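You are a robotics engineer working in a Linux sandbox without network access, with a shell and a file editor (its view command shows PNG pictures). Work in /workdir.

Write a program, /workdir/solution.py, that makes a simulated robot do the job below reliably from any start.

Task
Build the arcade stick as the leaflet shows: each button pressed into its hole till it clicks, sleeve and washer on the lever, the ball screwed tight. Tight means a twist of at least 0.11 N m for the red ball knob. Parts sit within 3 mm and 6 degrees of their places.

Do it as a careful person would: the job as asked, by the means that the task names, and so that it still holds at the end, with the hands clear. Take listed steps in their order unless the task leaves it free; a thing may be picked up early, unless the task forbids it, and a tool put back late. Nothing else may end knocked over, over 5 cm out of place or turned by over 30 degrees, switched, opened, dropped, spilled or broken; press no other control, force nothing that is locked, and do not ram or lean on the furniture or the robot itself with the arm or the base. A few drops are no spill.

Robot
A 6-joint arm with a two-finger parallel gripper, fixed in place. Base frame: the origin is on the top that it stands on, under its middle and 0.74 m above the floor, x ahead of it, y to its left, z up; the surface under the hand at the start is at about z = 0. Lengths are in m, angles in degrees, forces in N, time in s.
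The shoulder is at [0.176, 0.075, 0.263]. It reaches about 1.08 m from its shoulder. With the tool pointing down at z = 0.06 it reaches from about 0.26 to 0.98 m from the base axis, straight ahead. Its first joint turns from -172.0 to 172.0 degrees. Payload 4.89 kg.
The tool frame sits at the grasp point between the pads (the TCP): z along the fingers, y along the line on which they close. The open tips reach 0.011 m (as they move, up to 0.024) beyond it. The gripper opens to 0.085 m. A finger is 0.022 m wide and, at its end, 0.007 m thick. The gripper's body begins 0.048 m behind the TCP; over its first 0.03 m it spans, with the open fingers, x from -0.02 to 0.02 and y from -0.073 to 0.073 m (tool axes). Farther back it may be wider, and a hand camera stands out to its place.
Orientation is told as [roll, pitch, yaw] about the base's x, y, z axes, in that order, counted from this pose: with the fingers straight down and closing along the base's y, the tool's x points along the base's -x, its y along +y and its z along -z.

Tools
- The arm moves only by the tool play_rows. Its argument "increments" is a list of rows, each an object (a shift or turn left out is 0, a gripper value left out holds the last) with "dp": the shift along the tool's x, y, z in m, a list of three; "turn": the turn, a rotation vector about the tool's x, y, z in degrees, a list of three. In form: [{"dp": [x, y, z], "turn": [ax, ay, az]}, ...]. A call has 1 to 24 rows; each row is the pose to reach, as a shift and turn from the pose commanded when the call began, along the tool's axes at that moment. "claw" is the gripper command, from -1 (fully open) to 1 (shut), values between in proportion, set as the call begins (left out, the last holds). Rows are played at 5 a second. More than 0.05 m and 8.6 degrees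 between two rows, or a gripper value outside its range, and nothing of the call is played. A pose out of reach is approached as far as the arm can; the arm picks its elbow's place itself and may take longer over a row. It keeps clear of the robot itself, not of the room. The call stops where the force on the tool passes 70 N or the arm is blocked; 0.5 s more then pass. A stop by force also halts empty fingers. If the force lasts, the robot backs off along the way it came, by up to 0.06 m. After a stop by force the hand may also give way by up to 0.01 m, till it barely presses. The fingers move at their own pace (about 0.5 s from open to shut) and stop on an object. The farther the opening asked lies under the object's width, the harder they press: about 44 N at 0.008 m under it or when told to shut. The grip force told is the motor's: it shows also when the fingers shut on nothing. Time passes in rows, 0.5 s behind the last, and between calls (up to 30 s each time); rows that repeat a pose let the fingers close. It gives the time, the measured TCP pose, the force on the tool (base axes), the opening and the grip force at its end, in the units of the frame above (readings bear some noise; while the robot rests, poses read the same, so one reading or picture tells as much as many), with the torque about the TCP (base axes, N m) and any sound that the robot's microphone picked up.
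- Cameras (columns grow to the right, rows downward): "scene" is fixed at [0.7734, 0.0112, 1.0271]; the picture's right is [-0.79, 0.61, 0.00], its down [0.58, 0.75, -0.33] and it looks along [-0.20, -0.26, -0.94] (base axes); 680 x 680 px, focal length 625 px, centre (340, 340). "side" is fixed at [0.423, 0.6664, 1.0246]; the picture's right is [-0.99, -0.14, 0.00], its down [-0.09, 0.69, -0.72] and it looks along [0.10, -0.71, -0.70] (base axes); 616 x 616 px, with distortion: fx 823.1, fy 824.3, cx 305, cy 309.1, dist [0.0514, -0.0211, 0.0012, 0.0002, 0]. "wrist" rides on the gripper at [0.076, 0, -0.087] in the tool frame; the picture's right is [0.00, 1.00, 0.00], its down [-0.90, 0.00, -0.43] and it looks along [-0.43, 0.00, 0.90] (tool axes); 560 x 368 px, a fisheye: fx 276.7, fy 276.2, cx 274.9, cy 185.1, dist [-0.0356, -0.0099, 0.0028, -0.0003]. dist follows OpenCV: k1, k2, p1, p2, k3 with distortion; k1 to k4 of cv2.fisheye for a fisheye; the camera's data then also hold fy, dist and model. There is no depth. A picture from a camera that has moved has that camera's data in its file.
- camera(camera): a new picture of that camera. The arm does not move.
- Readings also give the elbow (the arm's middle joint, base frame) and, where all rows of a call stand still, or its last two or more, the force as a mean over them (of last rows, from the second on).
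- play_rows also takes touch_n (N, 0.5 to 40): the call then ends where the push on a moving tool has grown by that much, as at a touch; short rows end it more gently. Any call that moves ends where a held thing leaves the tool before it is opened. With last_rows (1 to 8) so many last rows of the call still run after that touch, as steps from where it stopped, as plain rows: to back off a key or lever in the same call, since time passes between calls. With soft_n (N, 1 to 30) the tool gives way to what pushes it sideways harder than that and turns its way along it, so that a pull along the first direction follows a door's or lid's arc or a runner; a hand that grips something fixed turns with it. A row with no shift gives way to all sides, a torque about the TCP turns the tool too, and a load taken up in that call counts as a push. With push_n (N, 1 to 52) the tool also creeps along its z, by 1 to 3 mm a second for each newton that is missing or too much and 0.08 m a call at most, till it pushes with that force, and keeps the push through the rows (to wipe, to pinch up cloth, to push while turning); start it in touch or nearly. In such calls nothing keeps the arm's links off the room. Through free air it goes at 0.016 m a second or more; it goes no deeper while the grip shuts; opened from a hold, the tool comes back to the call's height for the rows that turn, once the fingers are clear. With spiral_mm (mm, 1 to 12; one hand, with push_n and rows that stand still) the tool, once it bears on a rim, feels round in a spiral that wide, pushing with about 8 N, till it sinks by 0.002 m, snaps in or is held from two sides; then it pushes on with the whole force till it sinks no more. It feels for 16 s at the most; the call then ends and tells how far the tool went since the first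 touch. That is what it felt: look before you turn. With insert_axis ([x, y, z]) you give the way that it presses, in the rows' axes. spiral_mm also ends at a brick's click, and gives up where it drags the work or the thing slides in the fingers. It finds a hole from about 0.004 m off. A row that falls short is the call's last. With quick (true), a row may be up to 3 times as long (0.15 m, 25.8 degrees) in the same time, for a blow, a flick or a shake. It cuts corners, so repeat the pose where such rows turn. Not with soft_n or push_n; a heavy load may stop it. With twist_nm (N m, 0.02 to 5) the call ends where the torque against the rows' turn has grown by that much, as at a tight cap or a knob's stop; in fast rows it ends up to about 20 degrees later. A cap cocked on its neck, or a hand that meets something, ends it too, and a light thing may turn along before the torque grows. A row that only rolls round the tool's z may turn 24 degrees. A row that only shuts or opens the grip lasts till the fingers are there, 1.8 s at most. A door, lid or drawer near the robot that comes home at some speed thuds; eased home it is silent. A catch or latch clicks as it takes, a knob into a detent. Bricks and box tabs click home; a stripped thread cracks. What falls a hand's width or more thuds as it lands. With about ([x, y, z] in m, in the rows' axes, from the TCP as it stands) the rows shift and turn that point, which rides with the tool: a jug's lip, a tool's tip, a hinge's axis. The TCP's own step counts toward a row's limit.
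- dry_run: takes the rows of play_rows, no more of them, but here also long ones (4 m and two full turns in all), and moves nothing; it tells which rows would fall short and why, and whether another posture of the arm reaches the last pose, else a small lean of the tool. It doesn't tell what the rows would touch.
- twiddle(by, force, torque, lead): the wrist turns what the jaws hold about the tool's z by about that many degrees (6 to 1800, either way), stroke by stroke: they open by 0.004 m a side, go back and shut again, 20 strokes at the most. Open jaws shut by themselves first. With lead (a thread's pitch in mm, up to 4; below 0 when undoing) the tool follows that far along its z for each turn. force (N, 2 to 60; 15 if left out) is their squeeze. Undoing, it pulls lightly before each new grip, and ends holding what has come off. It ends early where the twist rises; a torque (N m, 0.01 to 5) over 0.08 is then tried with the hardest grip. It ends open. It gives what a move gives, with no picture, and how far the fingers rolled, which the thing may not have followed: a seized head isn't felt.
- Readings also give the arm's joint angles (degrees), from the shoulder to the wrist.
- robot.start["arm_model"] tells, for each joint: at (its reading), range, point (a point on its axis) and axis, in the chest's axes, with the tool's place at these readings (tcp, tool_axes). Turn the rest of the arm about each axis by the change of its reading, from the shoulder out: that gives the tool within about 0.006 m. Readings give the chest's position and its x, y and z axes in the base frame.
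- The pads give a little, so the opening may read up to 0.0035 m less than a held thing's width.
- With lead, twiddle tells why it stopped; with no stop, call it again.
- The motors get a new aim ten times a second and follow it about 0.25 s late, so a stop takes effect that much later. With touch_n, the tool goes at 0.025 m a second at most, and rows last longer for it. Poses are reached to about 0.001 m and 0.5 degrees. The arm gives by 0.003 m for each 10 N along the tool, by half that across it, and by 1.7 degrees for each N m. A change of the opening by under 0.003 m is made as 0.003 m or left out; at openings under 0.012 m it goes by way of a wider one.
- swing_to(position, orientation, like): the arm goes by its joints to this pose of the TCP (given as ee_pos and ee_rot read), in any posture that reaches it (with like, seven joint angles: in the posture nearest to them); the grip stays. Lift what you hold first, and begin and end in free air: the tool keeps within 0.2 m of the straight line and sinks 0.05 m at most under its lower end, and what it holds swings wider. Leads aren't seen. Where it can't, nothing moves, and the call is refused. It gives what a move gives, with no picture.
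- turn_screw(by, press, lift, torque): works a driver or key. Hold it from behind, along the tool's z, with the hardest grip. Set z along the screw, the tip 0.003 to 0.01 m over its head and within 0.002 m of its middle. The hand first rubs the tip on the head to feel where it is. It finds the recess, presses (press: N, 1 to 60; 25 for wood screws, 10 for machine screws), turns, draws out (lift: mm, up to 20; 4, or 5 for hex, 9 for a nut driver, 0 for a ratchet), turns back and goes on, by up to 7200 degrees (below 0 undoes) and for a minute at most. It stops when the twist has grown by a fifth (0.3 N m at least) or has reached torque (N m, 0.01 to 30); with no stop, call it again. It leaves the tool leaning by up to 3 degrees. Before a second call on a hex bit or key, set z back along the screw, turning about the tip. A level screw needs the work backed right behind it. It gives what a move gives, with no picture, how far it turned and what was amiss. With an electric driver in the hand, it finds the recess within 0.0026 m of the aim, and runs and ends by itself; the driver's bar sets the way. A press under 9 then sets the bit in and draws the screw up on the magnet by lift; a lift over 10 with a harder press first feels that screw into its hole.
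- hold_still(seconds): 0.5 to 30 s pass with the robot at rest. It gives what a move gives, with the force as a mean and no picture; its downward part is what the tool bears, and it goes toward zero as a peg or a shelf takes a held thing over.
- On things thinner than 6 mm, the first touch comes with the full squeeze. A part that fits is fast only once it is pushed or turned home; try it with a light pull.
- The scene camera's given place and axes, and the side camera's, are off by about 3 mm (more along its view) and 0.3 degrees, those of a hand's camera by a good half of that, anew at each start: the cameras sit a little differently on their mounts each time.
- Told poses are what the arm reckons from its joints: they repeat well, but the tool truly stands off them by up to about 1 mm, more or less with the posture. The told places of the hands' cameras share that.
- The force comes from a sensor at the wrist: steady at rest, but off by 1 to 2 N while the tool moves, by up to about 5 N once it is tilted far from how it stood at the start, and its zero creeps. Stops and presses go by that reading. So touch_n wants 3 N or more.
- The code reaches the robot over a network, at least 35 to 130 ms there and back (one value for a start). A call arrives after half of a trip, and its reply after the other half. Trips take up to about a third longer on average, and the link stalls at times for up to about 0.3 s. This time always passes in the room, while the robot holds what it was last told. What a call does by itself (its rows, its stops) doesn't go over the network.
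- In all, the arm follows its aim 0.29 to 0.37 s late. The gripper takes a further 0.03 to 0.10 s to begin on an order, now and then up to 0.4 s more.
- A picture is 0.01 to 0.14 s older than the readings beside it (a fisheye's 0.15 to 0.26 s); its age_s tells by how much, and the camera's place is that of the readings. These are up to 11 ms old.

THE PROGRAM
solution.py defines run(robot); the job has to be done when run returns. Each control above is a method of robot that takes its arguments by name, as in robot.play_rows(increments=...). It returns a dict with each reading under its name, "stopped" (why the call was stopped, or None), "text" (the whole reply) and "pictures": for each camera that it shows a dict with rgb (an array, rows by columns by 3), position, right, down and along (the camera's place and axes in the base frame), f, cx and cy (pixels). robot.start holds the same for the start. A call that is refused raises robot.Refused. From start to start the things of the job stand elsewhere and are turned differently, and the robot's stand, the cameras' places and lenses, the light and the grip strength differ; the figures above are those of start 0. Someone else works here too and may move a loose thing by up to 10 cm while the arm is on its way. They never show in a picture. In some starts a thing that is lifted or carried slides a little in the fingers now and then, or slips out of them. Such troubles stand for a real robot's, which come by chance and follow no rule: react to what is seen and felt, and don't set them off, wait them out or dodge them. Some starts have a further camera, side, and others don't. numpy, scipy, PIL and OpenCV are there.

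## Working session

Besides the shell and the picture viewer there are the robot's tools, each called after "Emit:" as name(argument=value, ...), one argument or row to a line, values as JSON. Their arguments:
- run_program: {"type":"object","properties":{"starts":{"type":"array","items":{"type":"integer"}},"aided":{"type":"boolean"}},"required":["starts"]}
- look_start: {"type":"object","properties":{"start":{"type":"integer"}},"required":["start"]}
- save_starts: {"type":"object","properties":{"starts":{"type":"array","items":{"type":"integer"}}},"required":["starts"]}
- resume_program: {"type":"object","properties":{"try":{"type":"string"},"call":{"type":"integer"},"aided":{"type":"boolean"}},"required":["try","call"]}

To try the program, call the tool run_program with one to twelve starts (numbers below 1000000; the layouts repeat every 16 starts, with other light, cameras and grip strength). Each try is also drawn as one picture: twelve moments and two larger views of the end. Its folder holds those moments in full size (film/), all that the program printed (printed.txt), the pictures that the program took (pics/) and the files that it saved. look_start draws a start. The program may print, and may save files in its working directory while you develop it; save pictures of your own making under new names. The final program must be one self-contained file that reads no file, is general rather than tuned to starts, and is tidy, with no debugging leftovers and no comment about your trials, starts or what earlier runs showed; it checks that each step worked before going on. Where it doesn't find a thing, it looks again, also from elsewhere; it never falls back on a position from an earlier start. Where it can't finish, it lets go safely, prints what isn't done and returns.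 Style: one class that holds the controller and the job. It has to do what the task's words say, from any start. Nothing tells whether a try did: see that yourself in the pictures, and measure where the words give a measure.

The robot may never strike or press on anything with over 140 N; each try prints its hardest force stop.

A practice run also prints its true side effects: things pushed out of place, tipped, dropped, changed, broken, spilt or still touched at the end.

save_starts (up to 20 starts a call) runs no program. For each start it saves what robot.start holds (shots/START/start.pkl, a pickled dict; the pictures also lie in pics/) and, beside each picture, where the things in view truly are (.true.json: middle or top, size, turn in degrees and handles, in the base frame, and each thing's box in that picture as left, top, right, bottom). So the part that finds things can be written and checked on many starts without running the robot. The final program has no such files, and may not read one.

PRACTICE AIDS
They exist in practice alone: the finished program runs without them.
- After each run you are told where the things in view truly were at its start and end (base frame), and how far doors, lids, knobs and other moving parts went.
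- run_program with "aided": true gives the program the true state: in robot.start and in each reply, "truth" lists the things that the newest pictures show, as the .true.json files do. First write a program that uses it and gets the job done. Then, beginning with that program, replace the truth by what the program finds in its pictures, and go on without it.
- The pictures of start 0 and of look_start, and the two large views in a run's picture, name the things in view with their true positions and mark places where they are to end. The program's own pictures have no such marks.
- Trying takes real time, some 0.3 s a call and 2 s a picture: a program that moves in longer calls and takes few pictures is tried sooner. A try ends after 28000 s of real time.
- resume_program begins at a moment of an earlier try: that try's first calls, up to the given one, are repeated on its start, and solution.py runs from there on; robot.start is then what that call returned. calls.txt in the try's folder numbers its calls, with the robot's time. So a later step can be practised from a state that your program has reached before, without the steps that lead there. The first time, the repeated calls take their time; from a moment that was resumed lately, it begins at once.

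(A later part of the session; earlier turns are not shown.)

View /workdir/tmp/scene0.png

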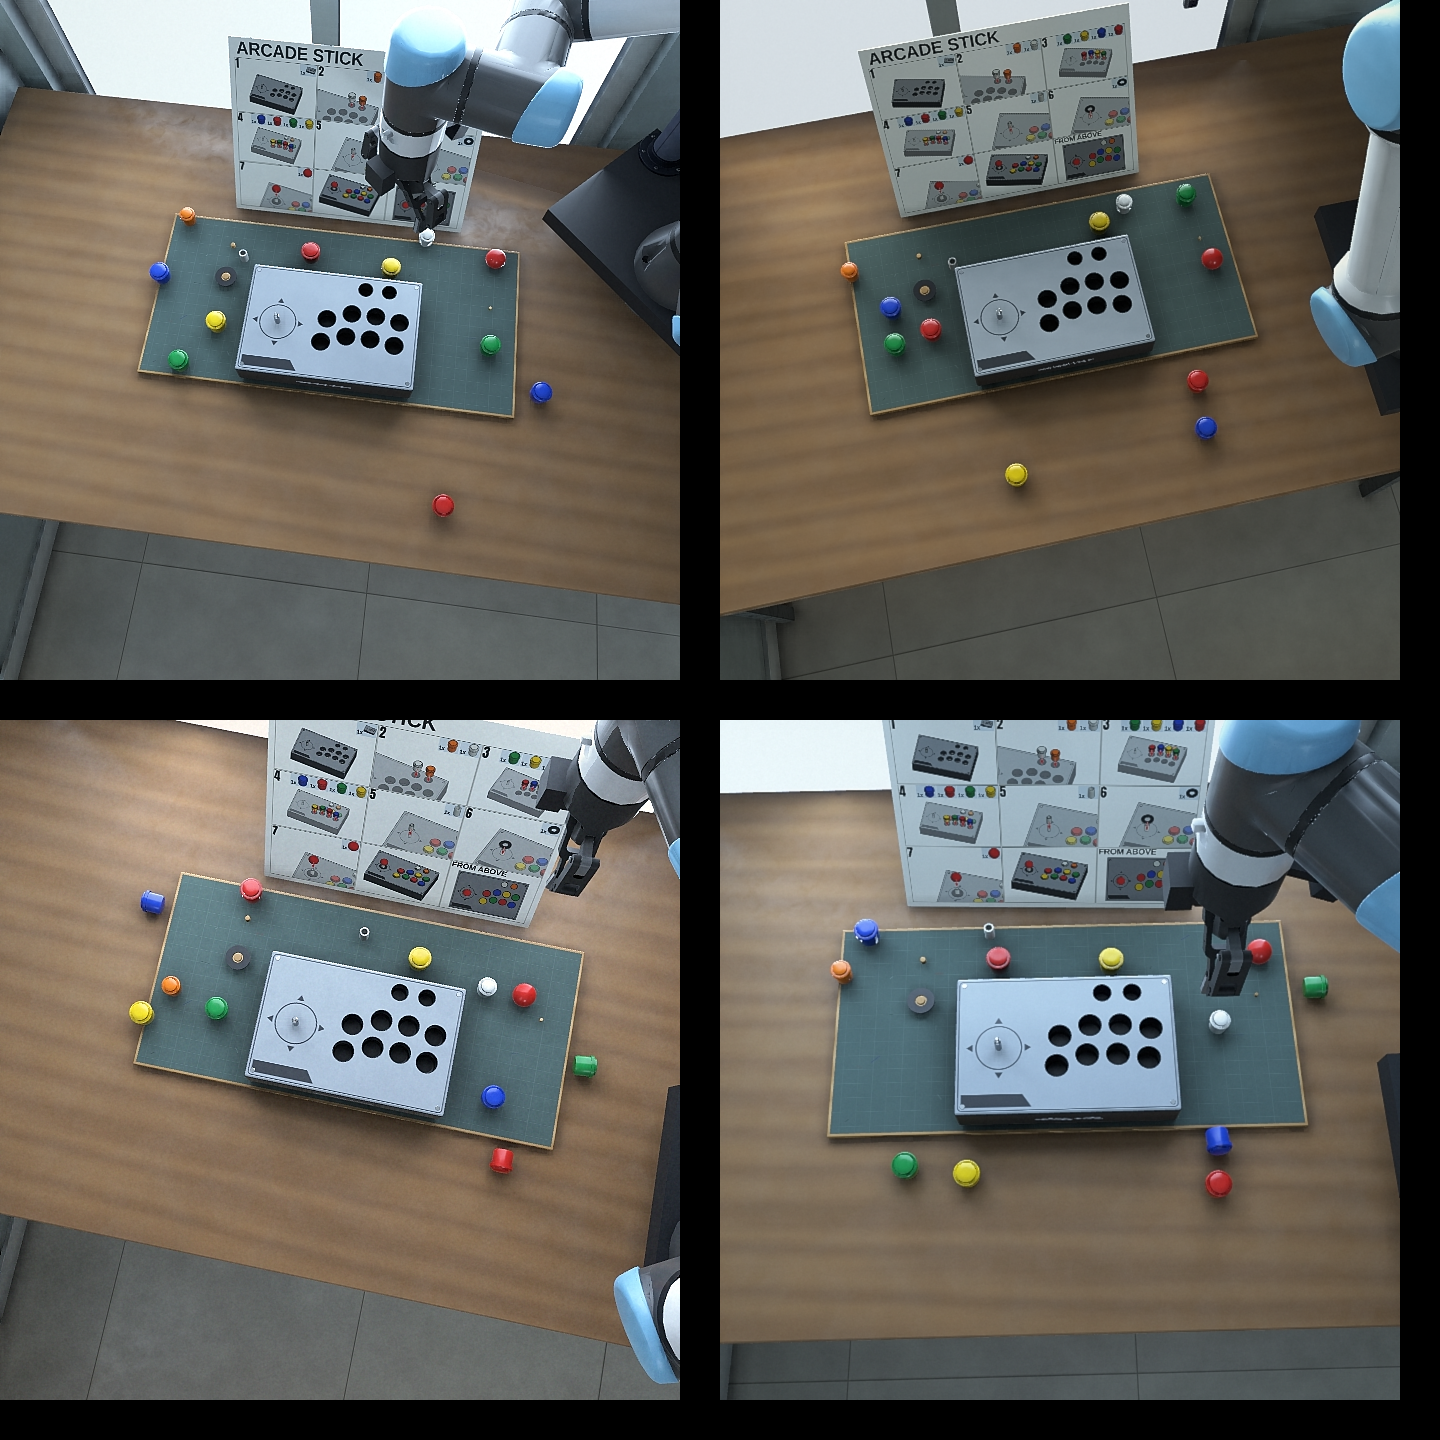

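View /workdir/tmp/scene1.png

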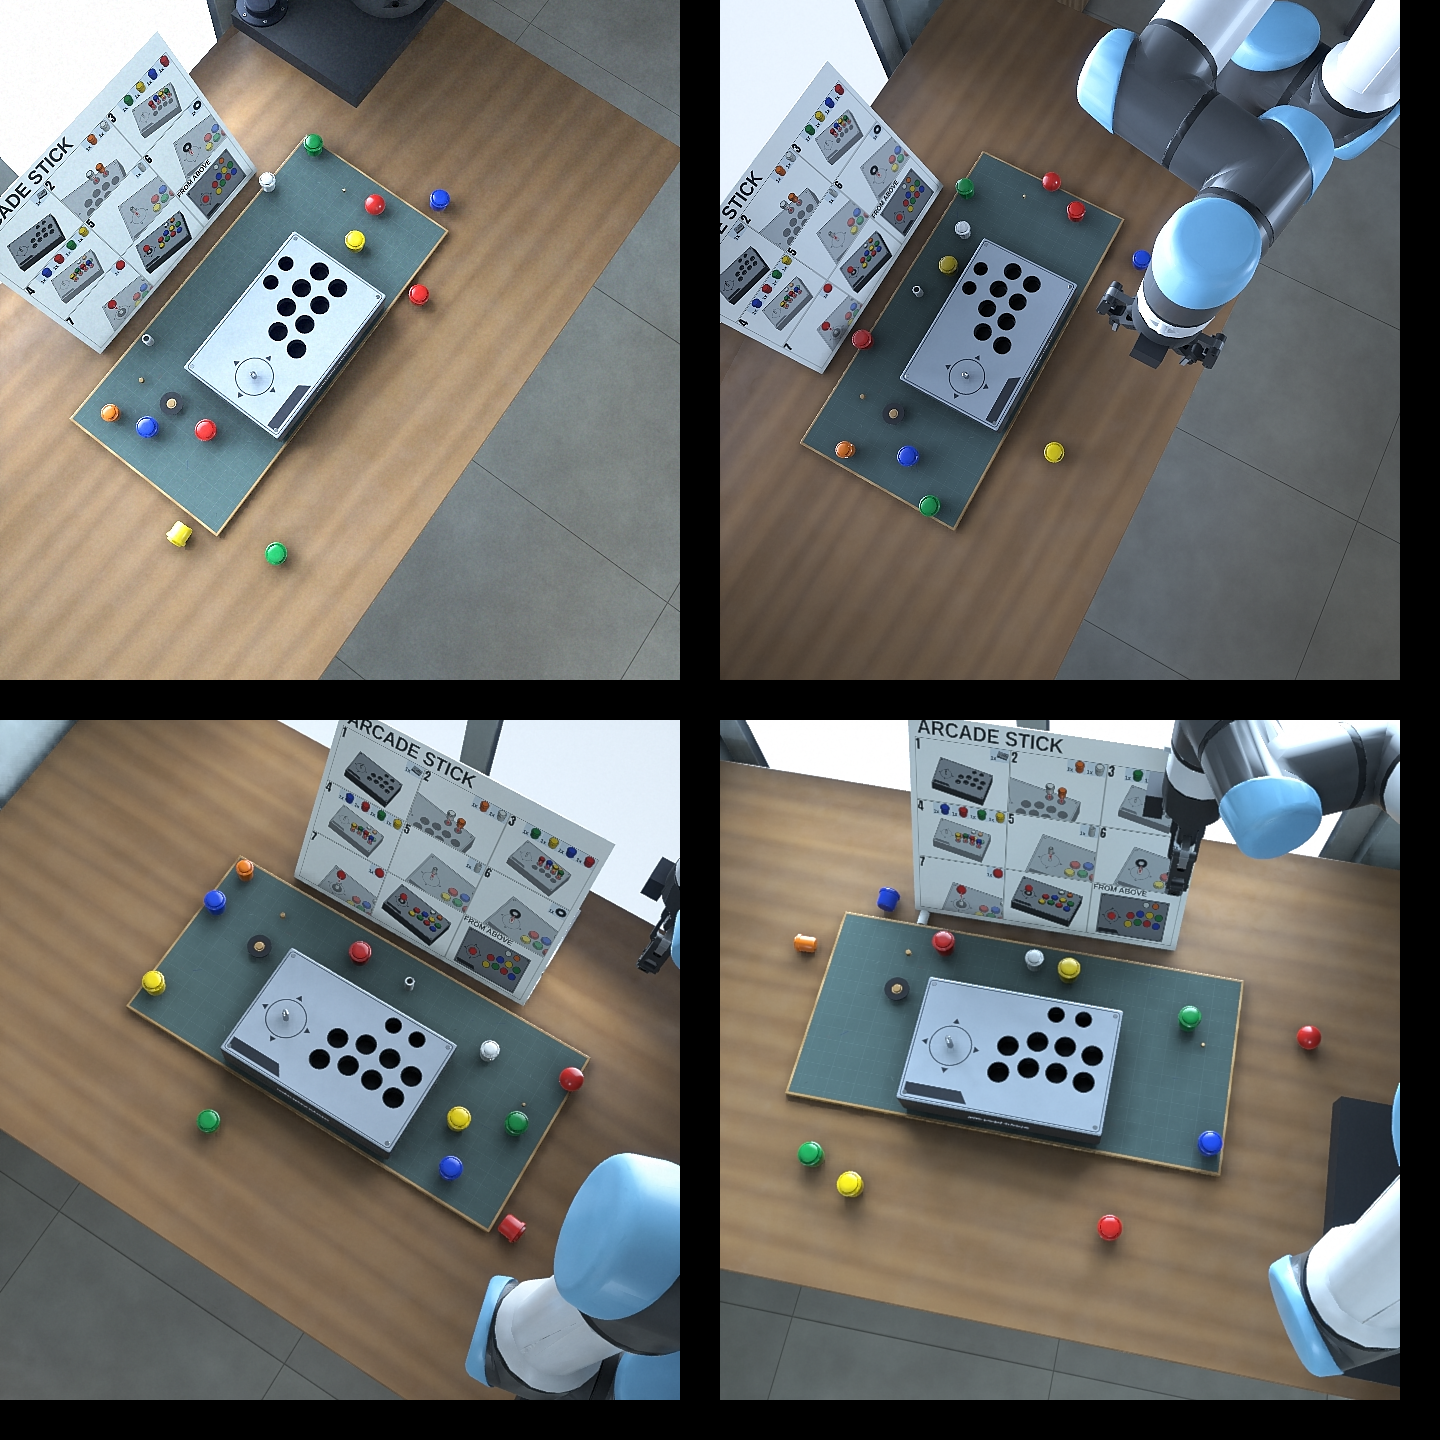

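View /workdir/tmp/scene2.png

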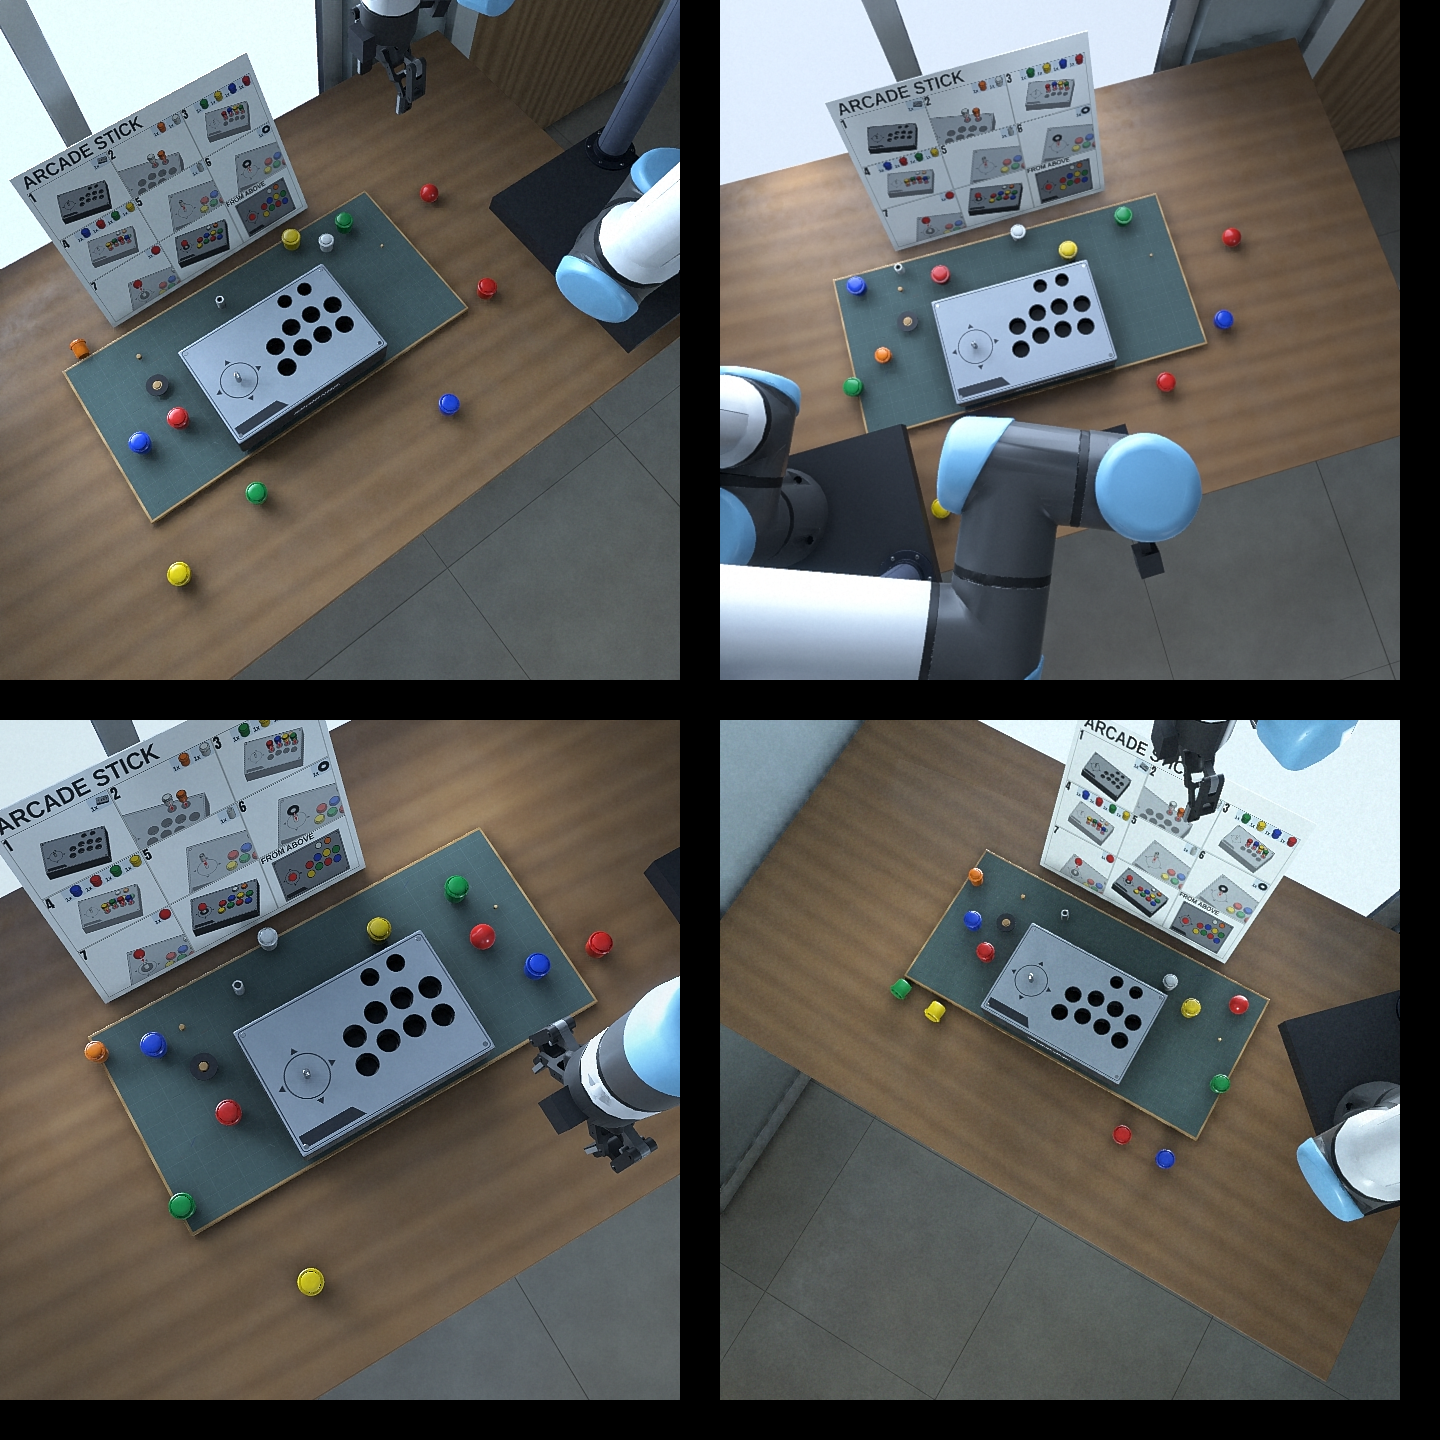

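View /workdir/tmp/scene3.png

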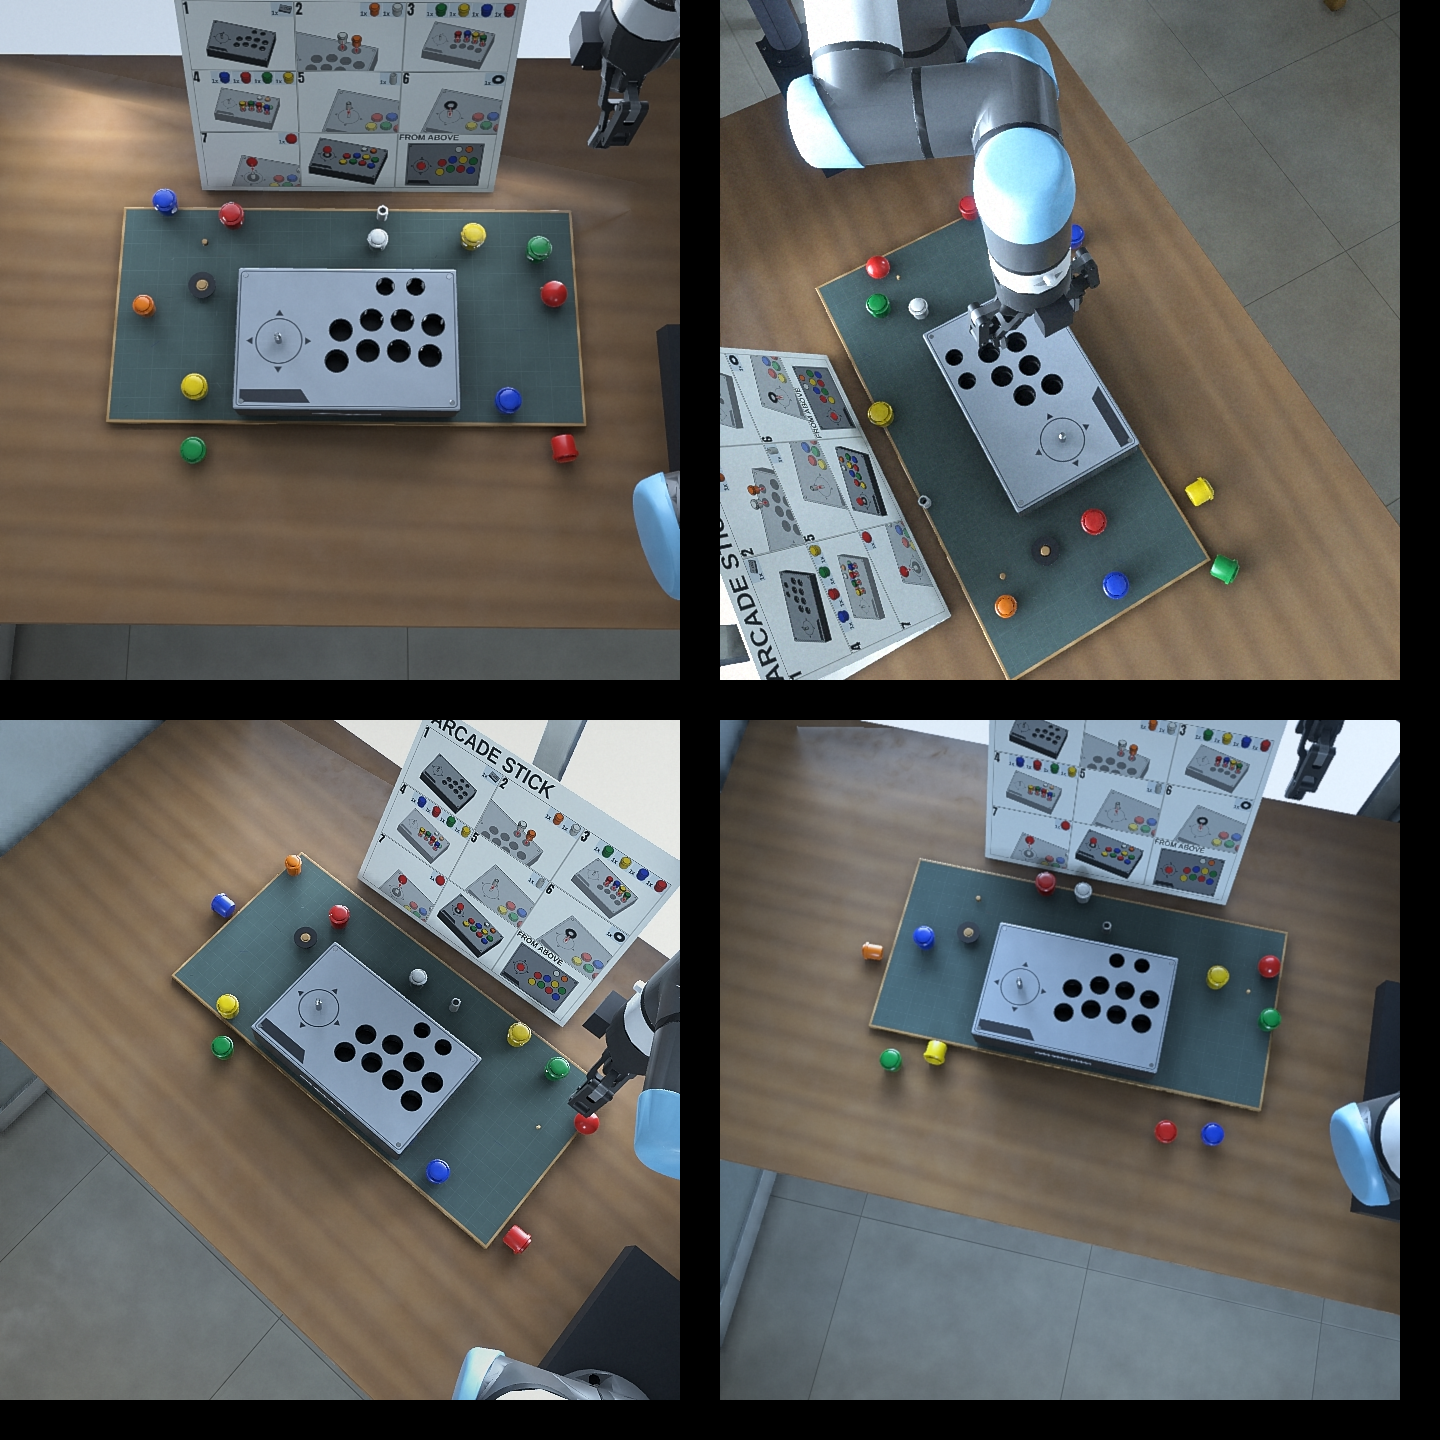

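```bash
cd /workdir; sed -e 's/arcade //; s/{}//' tmp/survey.txt | grep -vE "case|leaflet|board" | cut -c1-110 | awk '/==/{print $1,$2;next}{print}' | grep -E "==|sleeve|washer|ball| [1-9][0-9]* \[0" 
```

```text
== 0
   lever sleeve [0.596, -0.5, 0.021] [0.014, 0.014, 0.023] 177.0 0 [0.009, 0.032] 
   dust washer [0.644, -0.488, 0.018] [0.038, 0.038, 0.002] 135.0 0 [0.017, 0.02] 
   red ball knob [0.244, -0.218, 0.025] [0.035, 0.035, 0.033] 24.0 0 [0.009, 0.042] 
== 1
   lever sleeve [0.746, -0.276, 0.021] [0.014, 0.014, 0.023] 5.0 0 [0.009, 0.032] 
   dust washer [0.8, -0.24, 0.018] [0.038, 0.038, 0.002] -180.0 0 [0.017, 0.02] 
   red ball knob [0.322, -0.194, 0.025] [0.035, 0.035, 0.033] -134.0 0 [0.009, 0.042] 
== 2
   lever sleeve [0.619, -0.365, 0.021] [0.014, 0.014, 0.023] -156.0 0 [0.009, 0.032] 
   dust washer [0.8, -0.29, 0.018] [0.038, 0.038, 0.002] -180.0 0 [0.017, 0.02] 
   red ball knob [0.364, -0.319, 0.025] [0.035, 0.035, 0.033] -79.0 0 [0.009, 0.042] 
== 3
   lever sleeve [0.655, -0.445, 0.021] [0.014, 0.014, 0.023] -178.0 0 [0.009, 0.032] 
   dust washer [0.75, -0.34, 0.018] [0.038, 0.038, 0.002] -180.0 0 [0.017, 0.02] 
   red ball knob [0.272, -0.401, 0.025] [0.035, 0.035, 0.033] 173.0 0 [0.009, 0.042] 
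== 4
   lever sleeve [0.111, -0.741, 0.021] [0.014, 0.014, 0.023] -180.0 0 [0.009, 0.033] 
   dust washer [0.209, -0.799, 0.018] [0.038, 0.038, 0.002] 90.0 0 [0.017, 0.02] 
   red ball knob [0.271, -0.323, 0.025] [0.035, 0.035, 0.033] -62.0 0 [0.009, 0.042] 
== 5
   lever sleeve [0.59, -0.367, 0.021] [0.014, 0.014, 0.023] -95.0 0 [0.009, 0.032] 
   dust washer [0.8, -0.29, 0.018] [0.038, 0.038, 0.002] -180.0 0 [0.017, 0.02] 
   red ball knob [0.284, -0.255, 0.025] [0.035, 0.035, 0.033] 133.0 0 [0.009, 0.042] 
== 6
   lever sleeve [0.571, -0.36, 0.021] [0.014, 0.014, 0.023] 117.0 0 [0.009, 0.032] 
   dust washer [0.8, -0.29, 0.018] [0.038, 0.038, 0.002] 180.0 0 [0.017, 0.02] 
   red ball knob [0.29, -0.358, 0.025] [0.035, 0.035, 0.033] 100.0 0 [0.009, 0.042] 
== 7
   lever sleeve [0.794, -0.422, 0.007] [0.014, 0.014, 0.023] 180.0 90 [0.0, 0.014] 
   dust washer [0.8, -0.29, 0.018] [0.038, 0.038, 0.002] -180.0 0 [0.017, 0.02] 
   red ball knob [0.176, -0.331, 0.016] [0.035, 0.035, 0.033] -124.0 0 [0.0, 0.033] 
== 8
   lever sleeve [0.633, -0.359, 0.021] [0.014, 0.014, 0.023] 92.0 0 [0.009, 0.032] 
   dust washer [0.8, -0.29, 0.018] [0.038, 0.038, 0.002] -180.0 0 [0.017, 0.02] 
   red ball knob [0.19, -0.328, 0.017] [0.035, 0.035, 0.033] 118.0 62 [-0.011, 0.046] 
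== 9
   lever sleeve [0.441, -0.259, 0.021] [0.014, 0.014, 0.023] 150.0 0 [0.009, 0.032] 
   dust washer [0.34, -0.25, 0.018] [0.038, 0.038, 0.002] -90.0 0 [0.017, 0.02] 
   red ball knob [0.331, -0.877, 0.016] [0.035, 0.035, 0.033] -1.0 0 [0.0, 0.033] 
== 10
   lever sleeve [0.706, -0.364, 0.021] [0.014, 0.014, 0.023] -125.0 0 [0.009, 0.032] 
   dust washer [0.8, -0.29, 0.018] [0.038, 0.038, 0.002] -180.0 0 [0.017, 0.02] 
   red ball knob [0.375, -0.258, 0.025] [0.035, 0.035, 0.033] -80.0 0 [0.009, 0.042] 
== 11
   lever sleeve [0.458, -0.541, 0.021] [0.014, 0.014, 0.023] 51.0 0 [0.009, 0.032] 
   dust washer [0.573, -0.558, 0.018] [0.038, 0.038, 0.002] 135.0 0 [0.017, 0.02] 
   red ball knob [0.189, -0.279, 0.025] [0.035, 0.035, 0.033] -138.0 0 [0.009, 0.042] 
== 12
   lever sleeve [0.501, -0.397, 0.021] [0.014, 0.014, 0.023] -112.0 0 [0.009, 0.032] 
   dust washer [0.75, -0.29, 0.018] [0.038, 0.038, 0.002] -180.0 0 [0.017, 0.02] 
   red ball knob [0.267, -0.279, 0.025] [0.035, 0.035, 0.033] -120.0 0 [0.009, 0.042] 
== 13
   lever sleeve [0.662, -0.303, 0.021] [0.014, 0.014, 0.023] -141.0 0 [0.009, 0.032] 
   dust washer [0.8, -0.19, 0.018] [0.038, 0.038, 0.002] 180.0 0 [0.017, 0.02] 
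   red ball knob [0.305, -0.21, 0.025] [0.035, 0.035, 0.033] 178.0 0 [0.009, 0.042] 
== 14
   lever sleeve [0.545, -0.357, 0.021] [0.014, 0.014, 0.023] -59.0 0 [0.009, 0.032] 
   dust washer [0.8, -0.29, 0.018] [0.038, 0.038, 0.002] 180.0 0 [0.017, 0.02] 
   red ball knob [0.282, -0.338, 0.025] [0.035, 0.035, 0.033] -73.0 0 [0.009, 0.042] 
== 15
   lever sleeve [0.578, -0.245, 0.021] [0.014, 0.014, 0.023] -122.0 0 [0.009, 0.032] 
   dust washer [0.8, -0.19, 0.018] [0.038, 0.038, 0.002] 180.0 0 [0.017, 0.02] 
   red ball knob [0.306, -0.235, 0.025] [0.035, 0.035, 0.033] -91.0 0 [0.009, 0.042] 
```

```bash
cd /workdir; cat > survey2.py <<'E'
import json,pickle,numpy as np,cv2
for s in range(16):
    d=pickle.load(open(f'shots/{s}/start.pkl','rb'))
    th={}
    for c in d['pictures']:
        for t in json.load(open(f'shots/{s}/pics/000_{c}.true.json'))['things']:
            th[(t['name'],tuple(t['centre']))]=t
    w=[t for t in th.values() if 'washer' in t['name']][0]
    a=np.radians(w['yaw']); R=np.array([[np.cos(a),-np.sin(a)],[np.sin(a),np.cos(a)]])
    c=np.array(w['centre'][:2])-R@np.array([-0.2,0.085])
    print('==',s,'case',c.round(3),w['yaw'], 'radii %.2f..%.2f'%(min(np.hypot(*t['centre'][:2]) for t in th.values()),max(np.hypot(*t['centre'][:2]) for t in th.values())))
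    for t in th.values():
        if t['tilt'] or 'leaflet' in t['name']: print('  ',t['name'],t['centre'],t['yaw'],t['tilt'],'in case frame',(R.T@(np.array(t['centre'][:2])-c)).round(3))
d=pickle.load(open('shots/10/start.pkl','rb'))
im=d['pictures']['scene']['rgb'][:300,:380,::-1]
cv2.imwrite('tmp/a.png',cv2.resize(im,None,fx=3.5,fy=3.5,interpolation=cv2.INTER_CUBIC))
E
python3 survey2.py
```

```text
== 0 case [ 0.563 -0.286] 135.0 radii 0.33..0.92
   arcade stick leaflet [0.329, -0.519, 0.133] 135.0 0 in case frame [0.001 0.33 ]
== 1 case [ 0.6   -0.155] -180.0 radii 0.38..0.96
   arcade stick leaflet [0.61, -0.484, 0.133] -180.0 0 in case frame [-0.01   0.329]
== 2 case [ 0.6   -0.205] -180.0 radii 0.35..1.01
   red arcade button [0.353, -0.068, 0.016] 34.0 83 in case frame [ 0.247 -0.137]
   blue arcade button [0.949, -0.349, 0.016] 53.0 83 in case frame [-0.349  0.144]
   green arcade button [0.255, -0.233, 0.016] 106.0 83 in case frame [0.345 0.028]
   arcade stick leaflet [0.582, -0.528, 0.133] 180.0 0 in case frame [0.018 0.323]
== 3 case [ 0.55  -0.255] -180.0 radii 0.37..0.94
   green arcade button [0.196, -0.348, 0.016] 56.0 83 in case frame [0.354 0.093]
   blue arcade button [0.353, -0.13, 0.016] -178.0 83 in case frame [ 0.197 -0.125]
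== 4 case [ 0.294 -0.599] 90.0 radii 0.32..1.01
   yellow arcade button [0.351, -0.95, 0.016] 40.0 83 in case frame [-0.351 -0.057]
== 5 case [ 0.6   -0.205] -180.0 radii 0.35..0.95
== 6 case [ 0.6   -0.205] 180.0 radii 0.28..0.97
   red arcade button [0.255, -0.122, 0.016] 81.0 83 in case frame [ 0.345 -0.083]
   arcade stick leaflet [0.618, -0.524, 0.133] -179.0 0 in case frame [-0.018  0.319]
== 7 case [ 0.6   -0.205] -180.0 radii 0.33..1.02
   lever sleeve [0.794, -0.422, 0.007] 180.0 90 in case frame [-0.194  0.217]
   blue arcade button [0.855, -0.441, 0.016] -16.0 84 in case frame [-0.255  0.236]
   small orange arcade button [0.963, -0.34, 0.013] -120.0 83 in case frame [-0.363  0.135]
   arcade stick leaflet [0.603, -0.536, 0.133] -179.0 0 in case frame [-0.003  0.331]
== 8 case [ 0.6   -0.205] -180.0 radii 0.26..0.97
   small orange arcade button [0.875, -0.428, 0.013] -38.0 83 in case frame [-0.275  0.223]
   red ball knob [0.19, -0.328, 0.017] 118.0 62 in case frame [0.41  0.123]
   arcade stick leaflet [0.602, -0.535, 0.133] -179.0 0 in case frame [-0.002  0.33 ]
== 9 case [ 0.255 -0.45 ] -90.0 radii 0.23..0.94
== 10 case [ 0.6   -0.205] -180.0 radii 0.29..0.99
== 11 case [ 0.492 -0.356] 135.0 radii 0.31..0.93
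   yellow arcade button [0.748, -0.419, 0.016] 136.0 83 in case frame [-0.225 -0.137]
   green arcade button [0.802, -0.48, 0.016] 12.0 83 in case frame [-0.307 -0.132]
   arcade stick leaflet [0.26, -0.586, 0.133] 135.0 0 in case frame [0.002 0.326]
== 12 case [ 0.55  -0.205] -180.0 radii 0.27..0.90
   red arcade button [0.264, -0.069, 0.016] -164.0 83 in case frame [ 0.286 -0.136]
   arcade stick leaflet [0.55, -0.535, 0.133] 180.0 0 in case frame [0.   0.33]
== 13 case [ 0.6   -0.105] 180.0 radii 0.28..0.94
   yellow arcade button [0.837, 0.035, 0.016] -11.0 83 in case frame [-0.237 -0.14 ]
   green arcade button [0.939, 0.008, 0.016] -68.0 83 in case frame [-0.339 -0.113]
   arcade stick leaflet [0.6, -0.435, 0.133] 180.0 0 in case frame [0.   0.33]
== 14 case [ 0.6   -0.205] 180.0 radii 0.29..0.98
   red arcade button [0.256, -0.138, 0.016] -124.0 83 in case frame [ 0.344 -0.067]
   blue arcade button [0.943, -0.244, 0.016] 82.0 84 in case frame [-0.343  0.039]
   arcade stick leaflet [0.609, -0.538, 0.133] -179.0 0 in case frame [-0.009  0.333]
== 15 case [ 0.6   -0.105] 180.0 radii 0.33..0.96
   yellow arcade button [0.8, 0.021, 0.016] -174.0 84 in case frame [-0.2   -0.126]
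   small orange arcade button [0.948, -0.124, 0.013] 87.0 83 in case frame [-0.348  0.019]
   arcade stick leaflet [0.6, -0.435, 0.133] 180.0 0 in case frame [0.   0.33]
```

View /workdir/tmp/a.png

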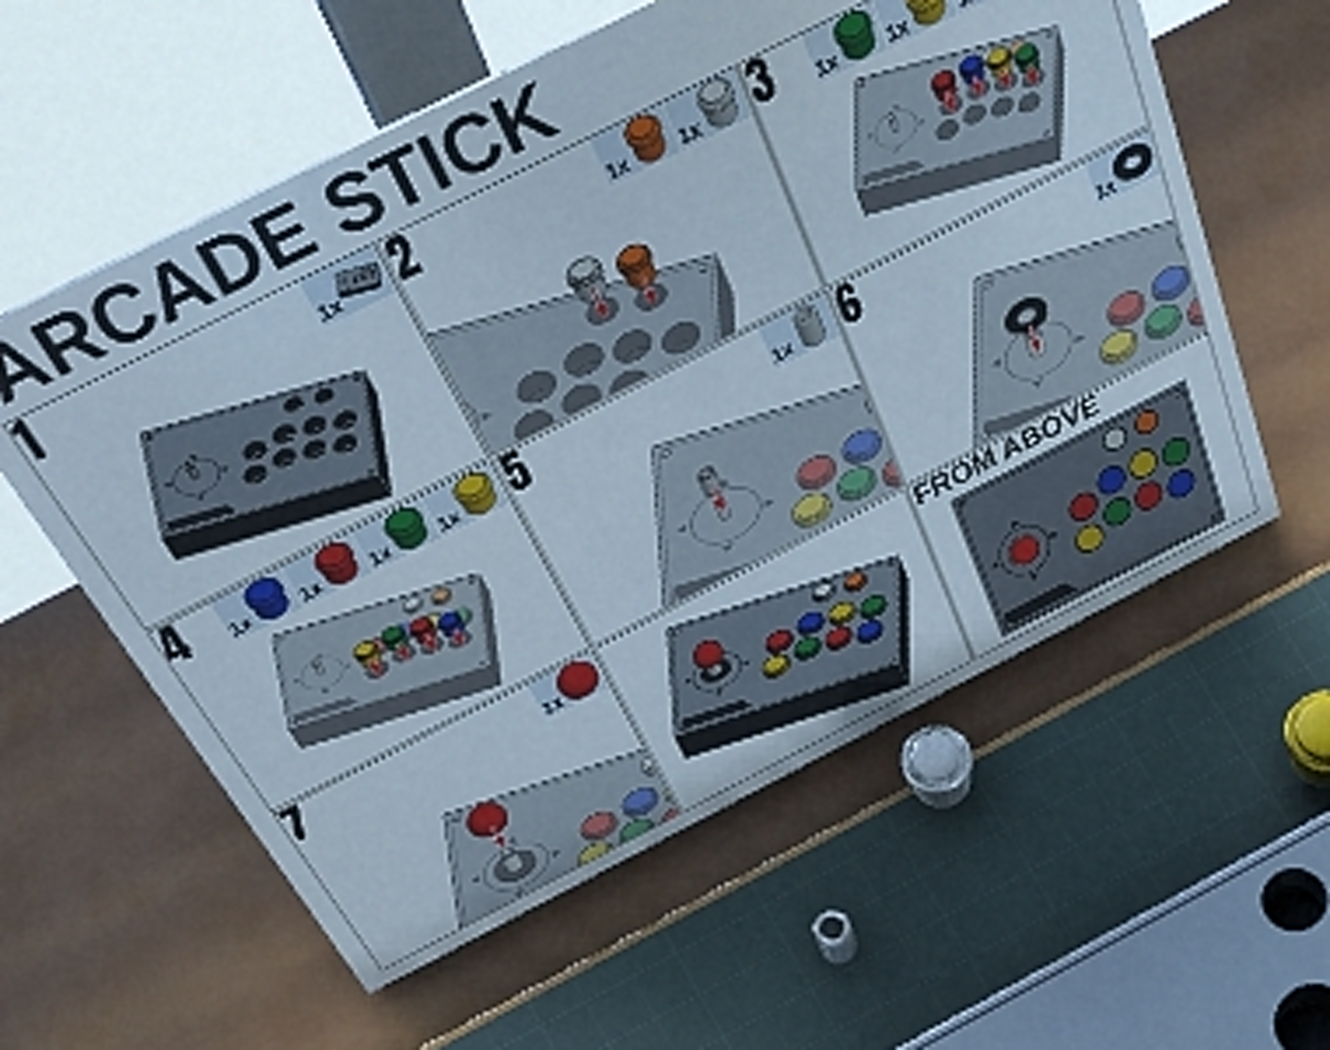

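Emit:
save_starts(
  starts=[16,17,18,19,20,21,22,23,24,25,26,27,28,29,30,31],
)

```text
shots/16: start.pkl, pics/000_scene.true.json, pics/000_wrist.true.json, pics/000_side.true.json
shots/17: start.pkl, pics/000_scene.true.json, pics/000_wrist.true.json, pics/000_side.true.json
shots/18: start.pkl, pics/000_scene.true.json, pics/000_wrist.true.json, pics/000_side.true.json
shots/19: start.pkl, pics/000_scene.true.json, pics/000_wrist.true.json, pics/000_side.true.json
shots/20: start.pkl, pics/000_scene.true.json, pics/000_wrist.true.json, pics/000_side.true.json
shots/21: start.pkl, pics/000_scene.true.json, pics/000_wrist.true.json, pics/000_side.true.json
shots/22: start.pkl, pics/000_scene.true.json, pics/000_wrist.true.json, pics/000_side.true.json
shots/23: start.pkl, pics/000_scene.true.json, pics/000_wrist.true.json, pics/000_side.true.json
shots/24: start.pkl, pics/000_scene.true.json, pics/000_wrist.true.json, pics/000_side.true.json
shots/25: start.pkl, pics/000_scene.true.json, pics/000_wrist.true.json, pics/000_side.true.json
shots/26: start.pkl, pics/000_scene.true.json, pics/000_wrist.true.json, pics/000_side.true.json
shots/27: start.pkl, pics/000_scene.true.json, pics/000_wrist.true.json, pics/000_side.true.json
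shots/28: start.pkl, pics/000_scene.true.json, pics/000_wrist.true.json, pics/000_side.true.json
shots/29: start.pkl, pics/000_scene.true.json, pics/000_wrist.true.json, pics/000_side.true.json
shots/30: start.pkl, pics/000_scene.true.json, pics/000_wrist.true.json, pics/000_side.true.json
shots/31: start.pkl, pics/000_scene.true.json, pics/000_wrist.true.json, pics/000_side.true.json
```

```bash
cd /workdir; sed -i 's/for s in range(16)/for s in range(16,32)/' survey2.py; python3 survey2.py | grep -v leaflet; python3 - <<'E'
import pickle,numpy as np,cv2
ims=[]
for s in range(16,32):
    d=pickle.load(open(f'shots/{s}/start.pkl','rb'))
    print(s,d['ee_pos'],{c:(p['position'].round(2).tolist(),p['f']) for c,p in d['pictures'].items()},d['pictures']['wrist']['dist'],d['pictures']['wrist']['cx'])
    ims.append(cv2.resize(d['pictures']['scene']['rgb'][:,:,::-1],(400,400),interpolation=cv2.INTER_AREA))
cv2.imwrite('tmp/a.png',np.vstack([np.hstack(ims[i*4:i*4+4]) for i in range(4)]))
E
```

```text
== 16 case [ 0.562 -0.286] 135.0 radii 0.33..0.92
== 17 case [ 0.6   -0.155] -180.0 radii 0.38..0.96
== 18 case [ 0.6   -0.205] -180.0 radii 0.35..1.01
   red arcade button [0.353, -0.068, 0.016] 34.0 83 in case frame [ 0.247 -0.137]
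   blue arcade button [0.949, -0.349, 0.016] 53.0 83 in case frame [-0.349  0.144]
   green arcade button [0.255, -0.233, 0.016] 106.0 83 in case frame [0.345 0.028]
== 19 case [ 0.55  -0.255] -180.0 radii 0.37..0.94
   green arcade button [0.196, -0.348, 0.016] 56.0 83 in case frame [0.354 0.093]
   blue arcade button [0.353, -0.13, 0.016] -178.0 83 in case frame [ 0.197 -0.125]
== 20 case [ 0.294 -0.599] 90.0 radii 0.32..1.01
   yellow arcade button [0.351, -0.95, 0.016] 40.0 83 in case frame [-0.351 -0.057]
== 21 case [ 0.6   -0.205] -180.0 radii 0.35..0.95
== 22 case [ 0.6   -0.205] 180.0 radii 0.28..0.97
   red arcade button [0.255, -0.122, 0.016] 81.0 83 in case frame [ 0.345 -0.083]
== 23 case [ 0.6   -0.205] -180.0 radii 0.33..1.02
   lever sleeve [0.794, -0.422, 0.007] 180.0 90 in case frame [-0.194  0.217]
   blue arcade button [0.855, -0.441, 0.016] -16.0 84 in case frame [-0.255  0.236]
   small orange arcade button [0.963, -0.34, 0.013] -120.0 83 in case frame [-0.363  0.135]
== 24 case [ 0.6   -0.205] -180.0 radii 0.26..0.97
   small orange arcade button [0.875, -0.428, 0.013] -38.0 83 in case frame [-0.275  0.223]
   red ball knob [0.19, -0.328, 0.017] 118.0 62 in case frame [0.41  0.123]
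== 25 case [ 0.255 -0.45 ] -90.0 radii 0.23..0.94
== 26 case [ 0.6   -0.205] -180.0 radii 0.29..0.99
== 27 case [ 0.492 -0.356] 135.0 radii 0.31..0.93
   yellow arcade button [0.748, -0.419, 0.016] 136.0 83 in case frame [-0.225 -0.137]
   green arcade button [0.802, -0.48, 0.016] 12.0 83 in case frame [-0.307 -0.132]
== 28 case [ 0.55  -0.205] -180.0 radii 0.27..0.90
   red arcade button [0.264, -0.069, 0.016] -164.0 83 in case frame [ 0.286 -0.136]
== 29 case [ 0.6   -0.105] 180.0 radii 0.28..0.94
   yellow arcade button [0.837, 0.035, 0.016] -11.0 83 in case frame [-0.237 -0.14 ]
   green arcade button [0.939, 0.008, 0.016] -68.0 83 in case frame [-0.339 -0.113]
== 30 case [ 0.6   -0.205] 180.0 radii 0.29..0.98
   red arcade button [0.256, -0.138, 0.016] -124.0 83 in case frame [ 0.344 -0.067]
   blue arcade button [0.943, -0.244, 0.016] 82.0 84 in case frame [-0.343  0.039]
== 31 case [ 0.6   -0.105] 180.0 radii 0.33..0.96
   yellow arcade button [0.8, 0.021, 0.016] -174.0 84 in case frame [-0.2   -0.126]
   small orange arcade button [0.948, -0.124, 0.013] 87.0 83 in case frame [-0.348  0.019]
16 [0.4324, 0.009, 0.2992] {'scene': ([0.85, -0.27, 1.04], 631.8), 'wrist': ([0.36, 0.01, 0.39], 276.7), 'side': ([0.57, 0.77, 0.92], 823.1)} [-0.0356 -0.0099  0.0028 -0.0003] 274.9
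17 [0.4909, 0.0785, 0.2755] {'scene': ([0.82, 0.11, 1.08], 599.5), 'wrist': ([0.42, 0.08, 0.36], 276.7), 'side': ([0.8, -0.53, 0.94], 658.0)} [-0.0356 -0.0099  0.0028 -0.0003] 274.9
18 [0.5354, -0.0047, 0.2961] {'scene': ([0.8, 0.0, 1.04], 612.8), 'wrist': ([0.46, -0.01, 0.38], 276.7), 'side': ([0.82, -0.63, 0.92], 626.3)} [-0.0356 -0.0099  0.0028 -0.0003] 274.9
19 [0.4459, -0.2847, 0.3369] {'scene': ([0.71, 0.22, 1.34], 934.1), 'wrist': ([0.37, -0.28, 0.42], 276.7), 'side': ([1.02, -0.08, 0.91], 548.7)} [-0.0356 -0.0099  0.0028 -0.0003] 274.9
20 [0.618, 0.062, 0.3146] {'scene': ([0.7, -0.52, 1.55], 934.1), 'wrist': ([0.54, 0.06, 0.4], 276.7), 'side': ([0.59, -1.1, 0.99], 656.3)} [-0.0356 -0.0099  0.0028 -0.0003] 274.9
21 [0.6147, -0.1887, 0.2848] {'scene': ([0.41, -0.27, 1.4], 883.4), 'wrist': ([0.54, -0.19, 0.37], 276.7), 'side': ([1.14, 0.19, 0.81], 538.9)} [-0.0356 -0.0099  0.0028 -0.0003] 274.9
22 [0.3465, -0.3534, 0.2745] {'scene': ([0.64, 0.07, 1.04], 738.5), 'wrist': ([0.27, -0.35, 0.36], 276.7), 'side': ([1.2, 0.06, 0.77], 616.8)} [-0.0356 -0.0099  0.0028 -0.0003] 274.9
23 [0.1663, -0.5036, 0.3618] {'scene': ([0.5, 0.04, 1.15], 608.0), 'wrist': ([0.09, -0.5, 0.45], 276.7), 'side': ([1.1, 0.13, 0.96], 550.8)} [-0.0356 -0.0099  0.0028 -0.0003] 274.9
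24 [0.6353, 0.0893, 0.2845] {'scene': ([0.65, 0.33, 1.43], 934.1), 'wrist': ([0.56, 0.09, 0.37], 276.7), 'side': ([-0.44, -0.5, 0.94], 823.1)} [-0.0356 -0.0099  0.0028 -0.0003] 274.9
25 [0.4827, -0.2163, 0.2835] {'scene': ([-0.03, -0.53, 1.07], 714.4), 'wrist': ([0.41, -0.22, 0.37], 276.7), 'side': ([-0.28, -1.22, 1.1], 823.1)} [-0.0356 -0.0099  0.0028 -0.0003] 274.9
26 [0.5744, 0.192, 0.2709] {'scene': ([0.58, 0.07, 1.09], 824.8), 'wrist': ([0.5, 0.19, 0.36], 276.7), 'side': ([1.16, 0.38, 1.2], 823.1)} [-0.0356 -0.0099  0.0028 -0.0003] 274.9
27 [0.5364, -0.1721, 0.289] {'scene': ([0.82, -0.22, 1.03], 599.5), 'wrist': ([0.46, -0.17, 0.38], 276.7), 'side': ([0.54, 0.47, 0.63], 684.1)} [-0.0356 -0.0099  0.0028 -0.0003] 274.9
28 [0.4516, -0.2478, 0.2894] {'scene': ([0.8, 0.19, 1.32], 890.4), 'wrist': ([0.38, -0.25, 0.38], 276.7), 'side': ([1.05, 0.34, 0.66], 522.8)} [-0.0356 -0.0099  0.0028 -0.0003] 274.9
29 [0.4548, -0.2773, 0.3649] {'scene': ([0.74, 0.13, 1.06], 622.6), 'wrist': ([0.38, -0.28, 0.45], 276.7), 'side': ([0.94, -0.45, 0.88], 594.5)} [-0.0356 -0.0099  0.0028 -0.0003] 274.9
30 [0.2534, -0.3758, 0.3363] {'scene': ([0.62, -0.02, 1.07], 614.2), 'wrist': ([0.18, -0.38, 0.42], 276.7), 'side': ([1.06, 0.3, 0.79], 555.3)} [-0.0356 -0.0099  0.0028 -0.0003] 274.9
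31 [0.4518, -0.124, 0.2889] {'scene': ([0.82, 0.28, 1.39], 895.5), 'wrist': ([0.38, -0.12, 0.38], 276.7), 'side': ([1.16, 0.52, 0.67], 549.0)} [-0.0356 -0.0099  0.0028 -0.0003] 274.9
```

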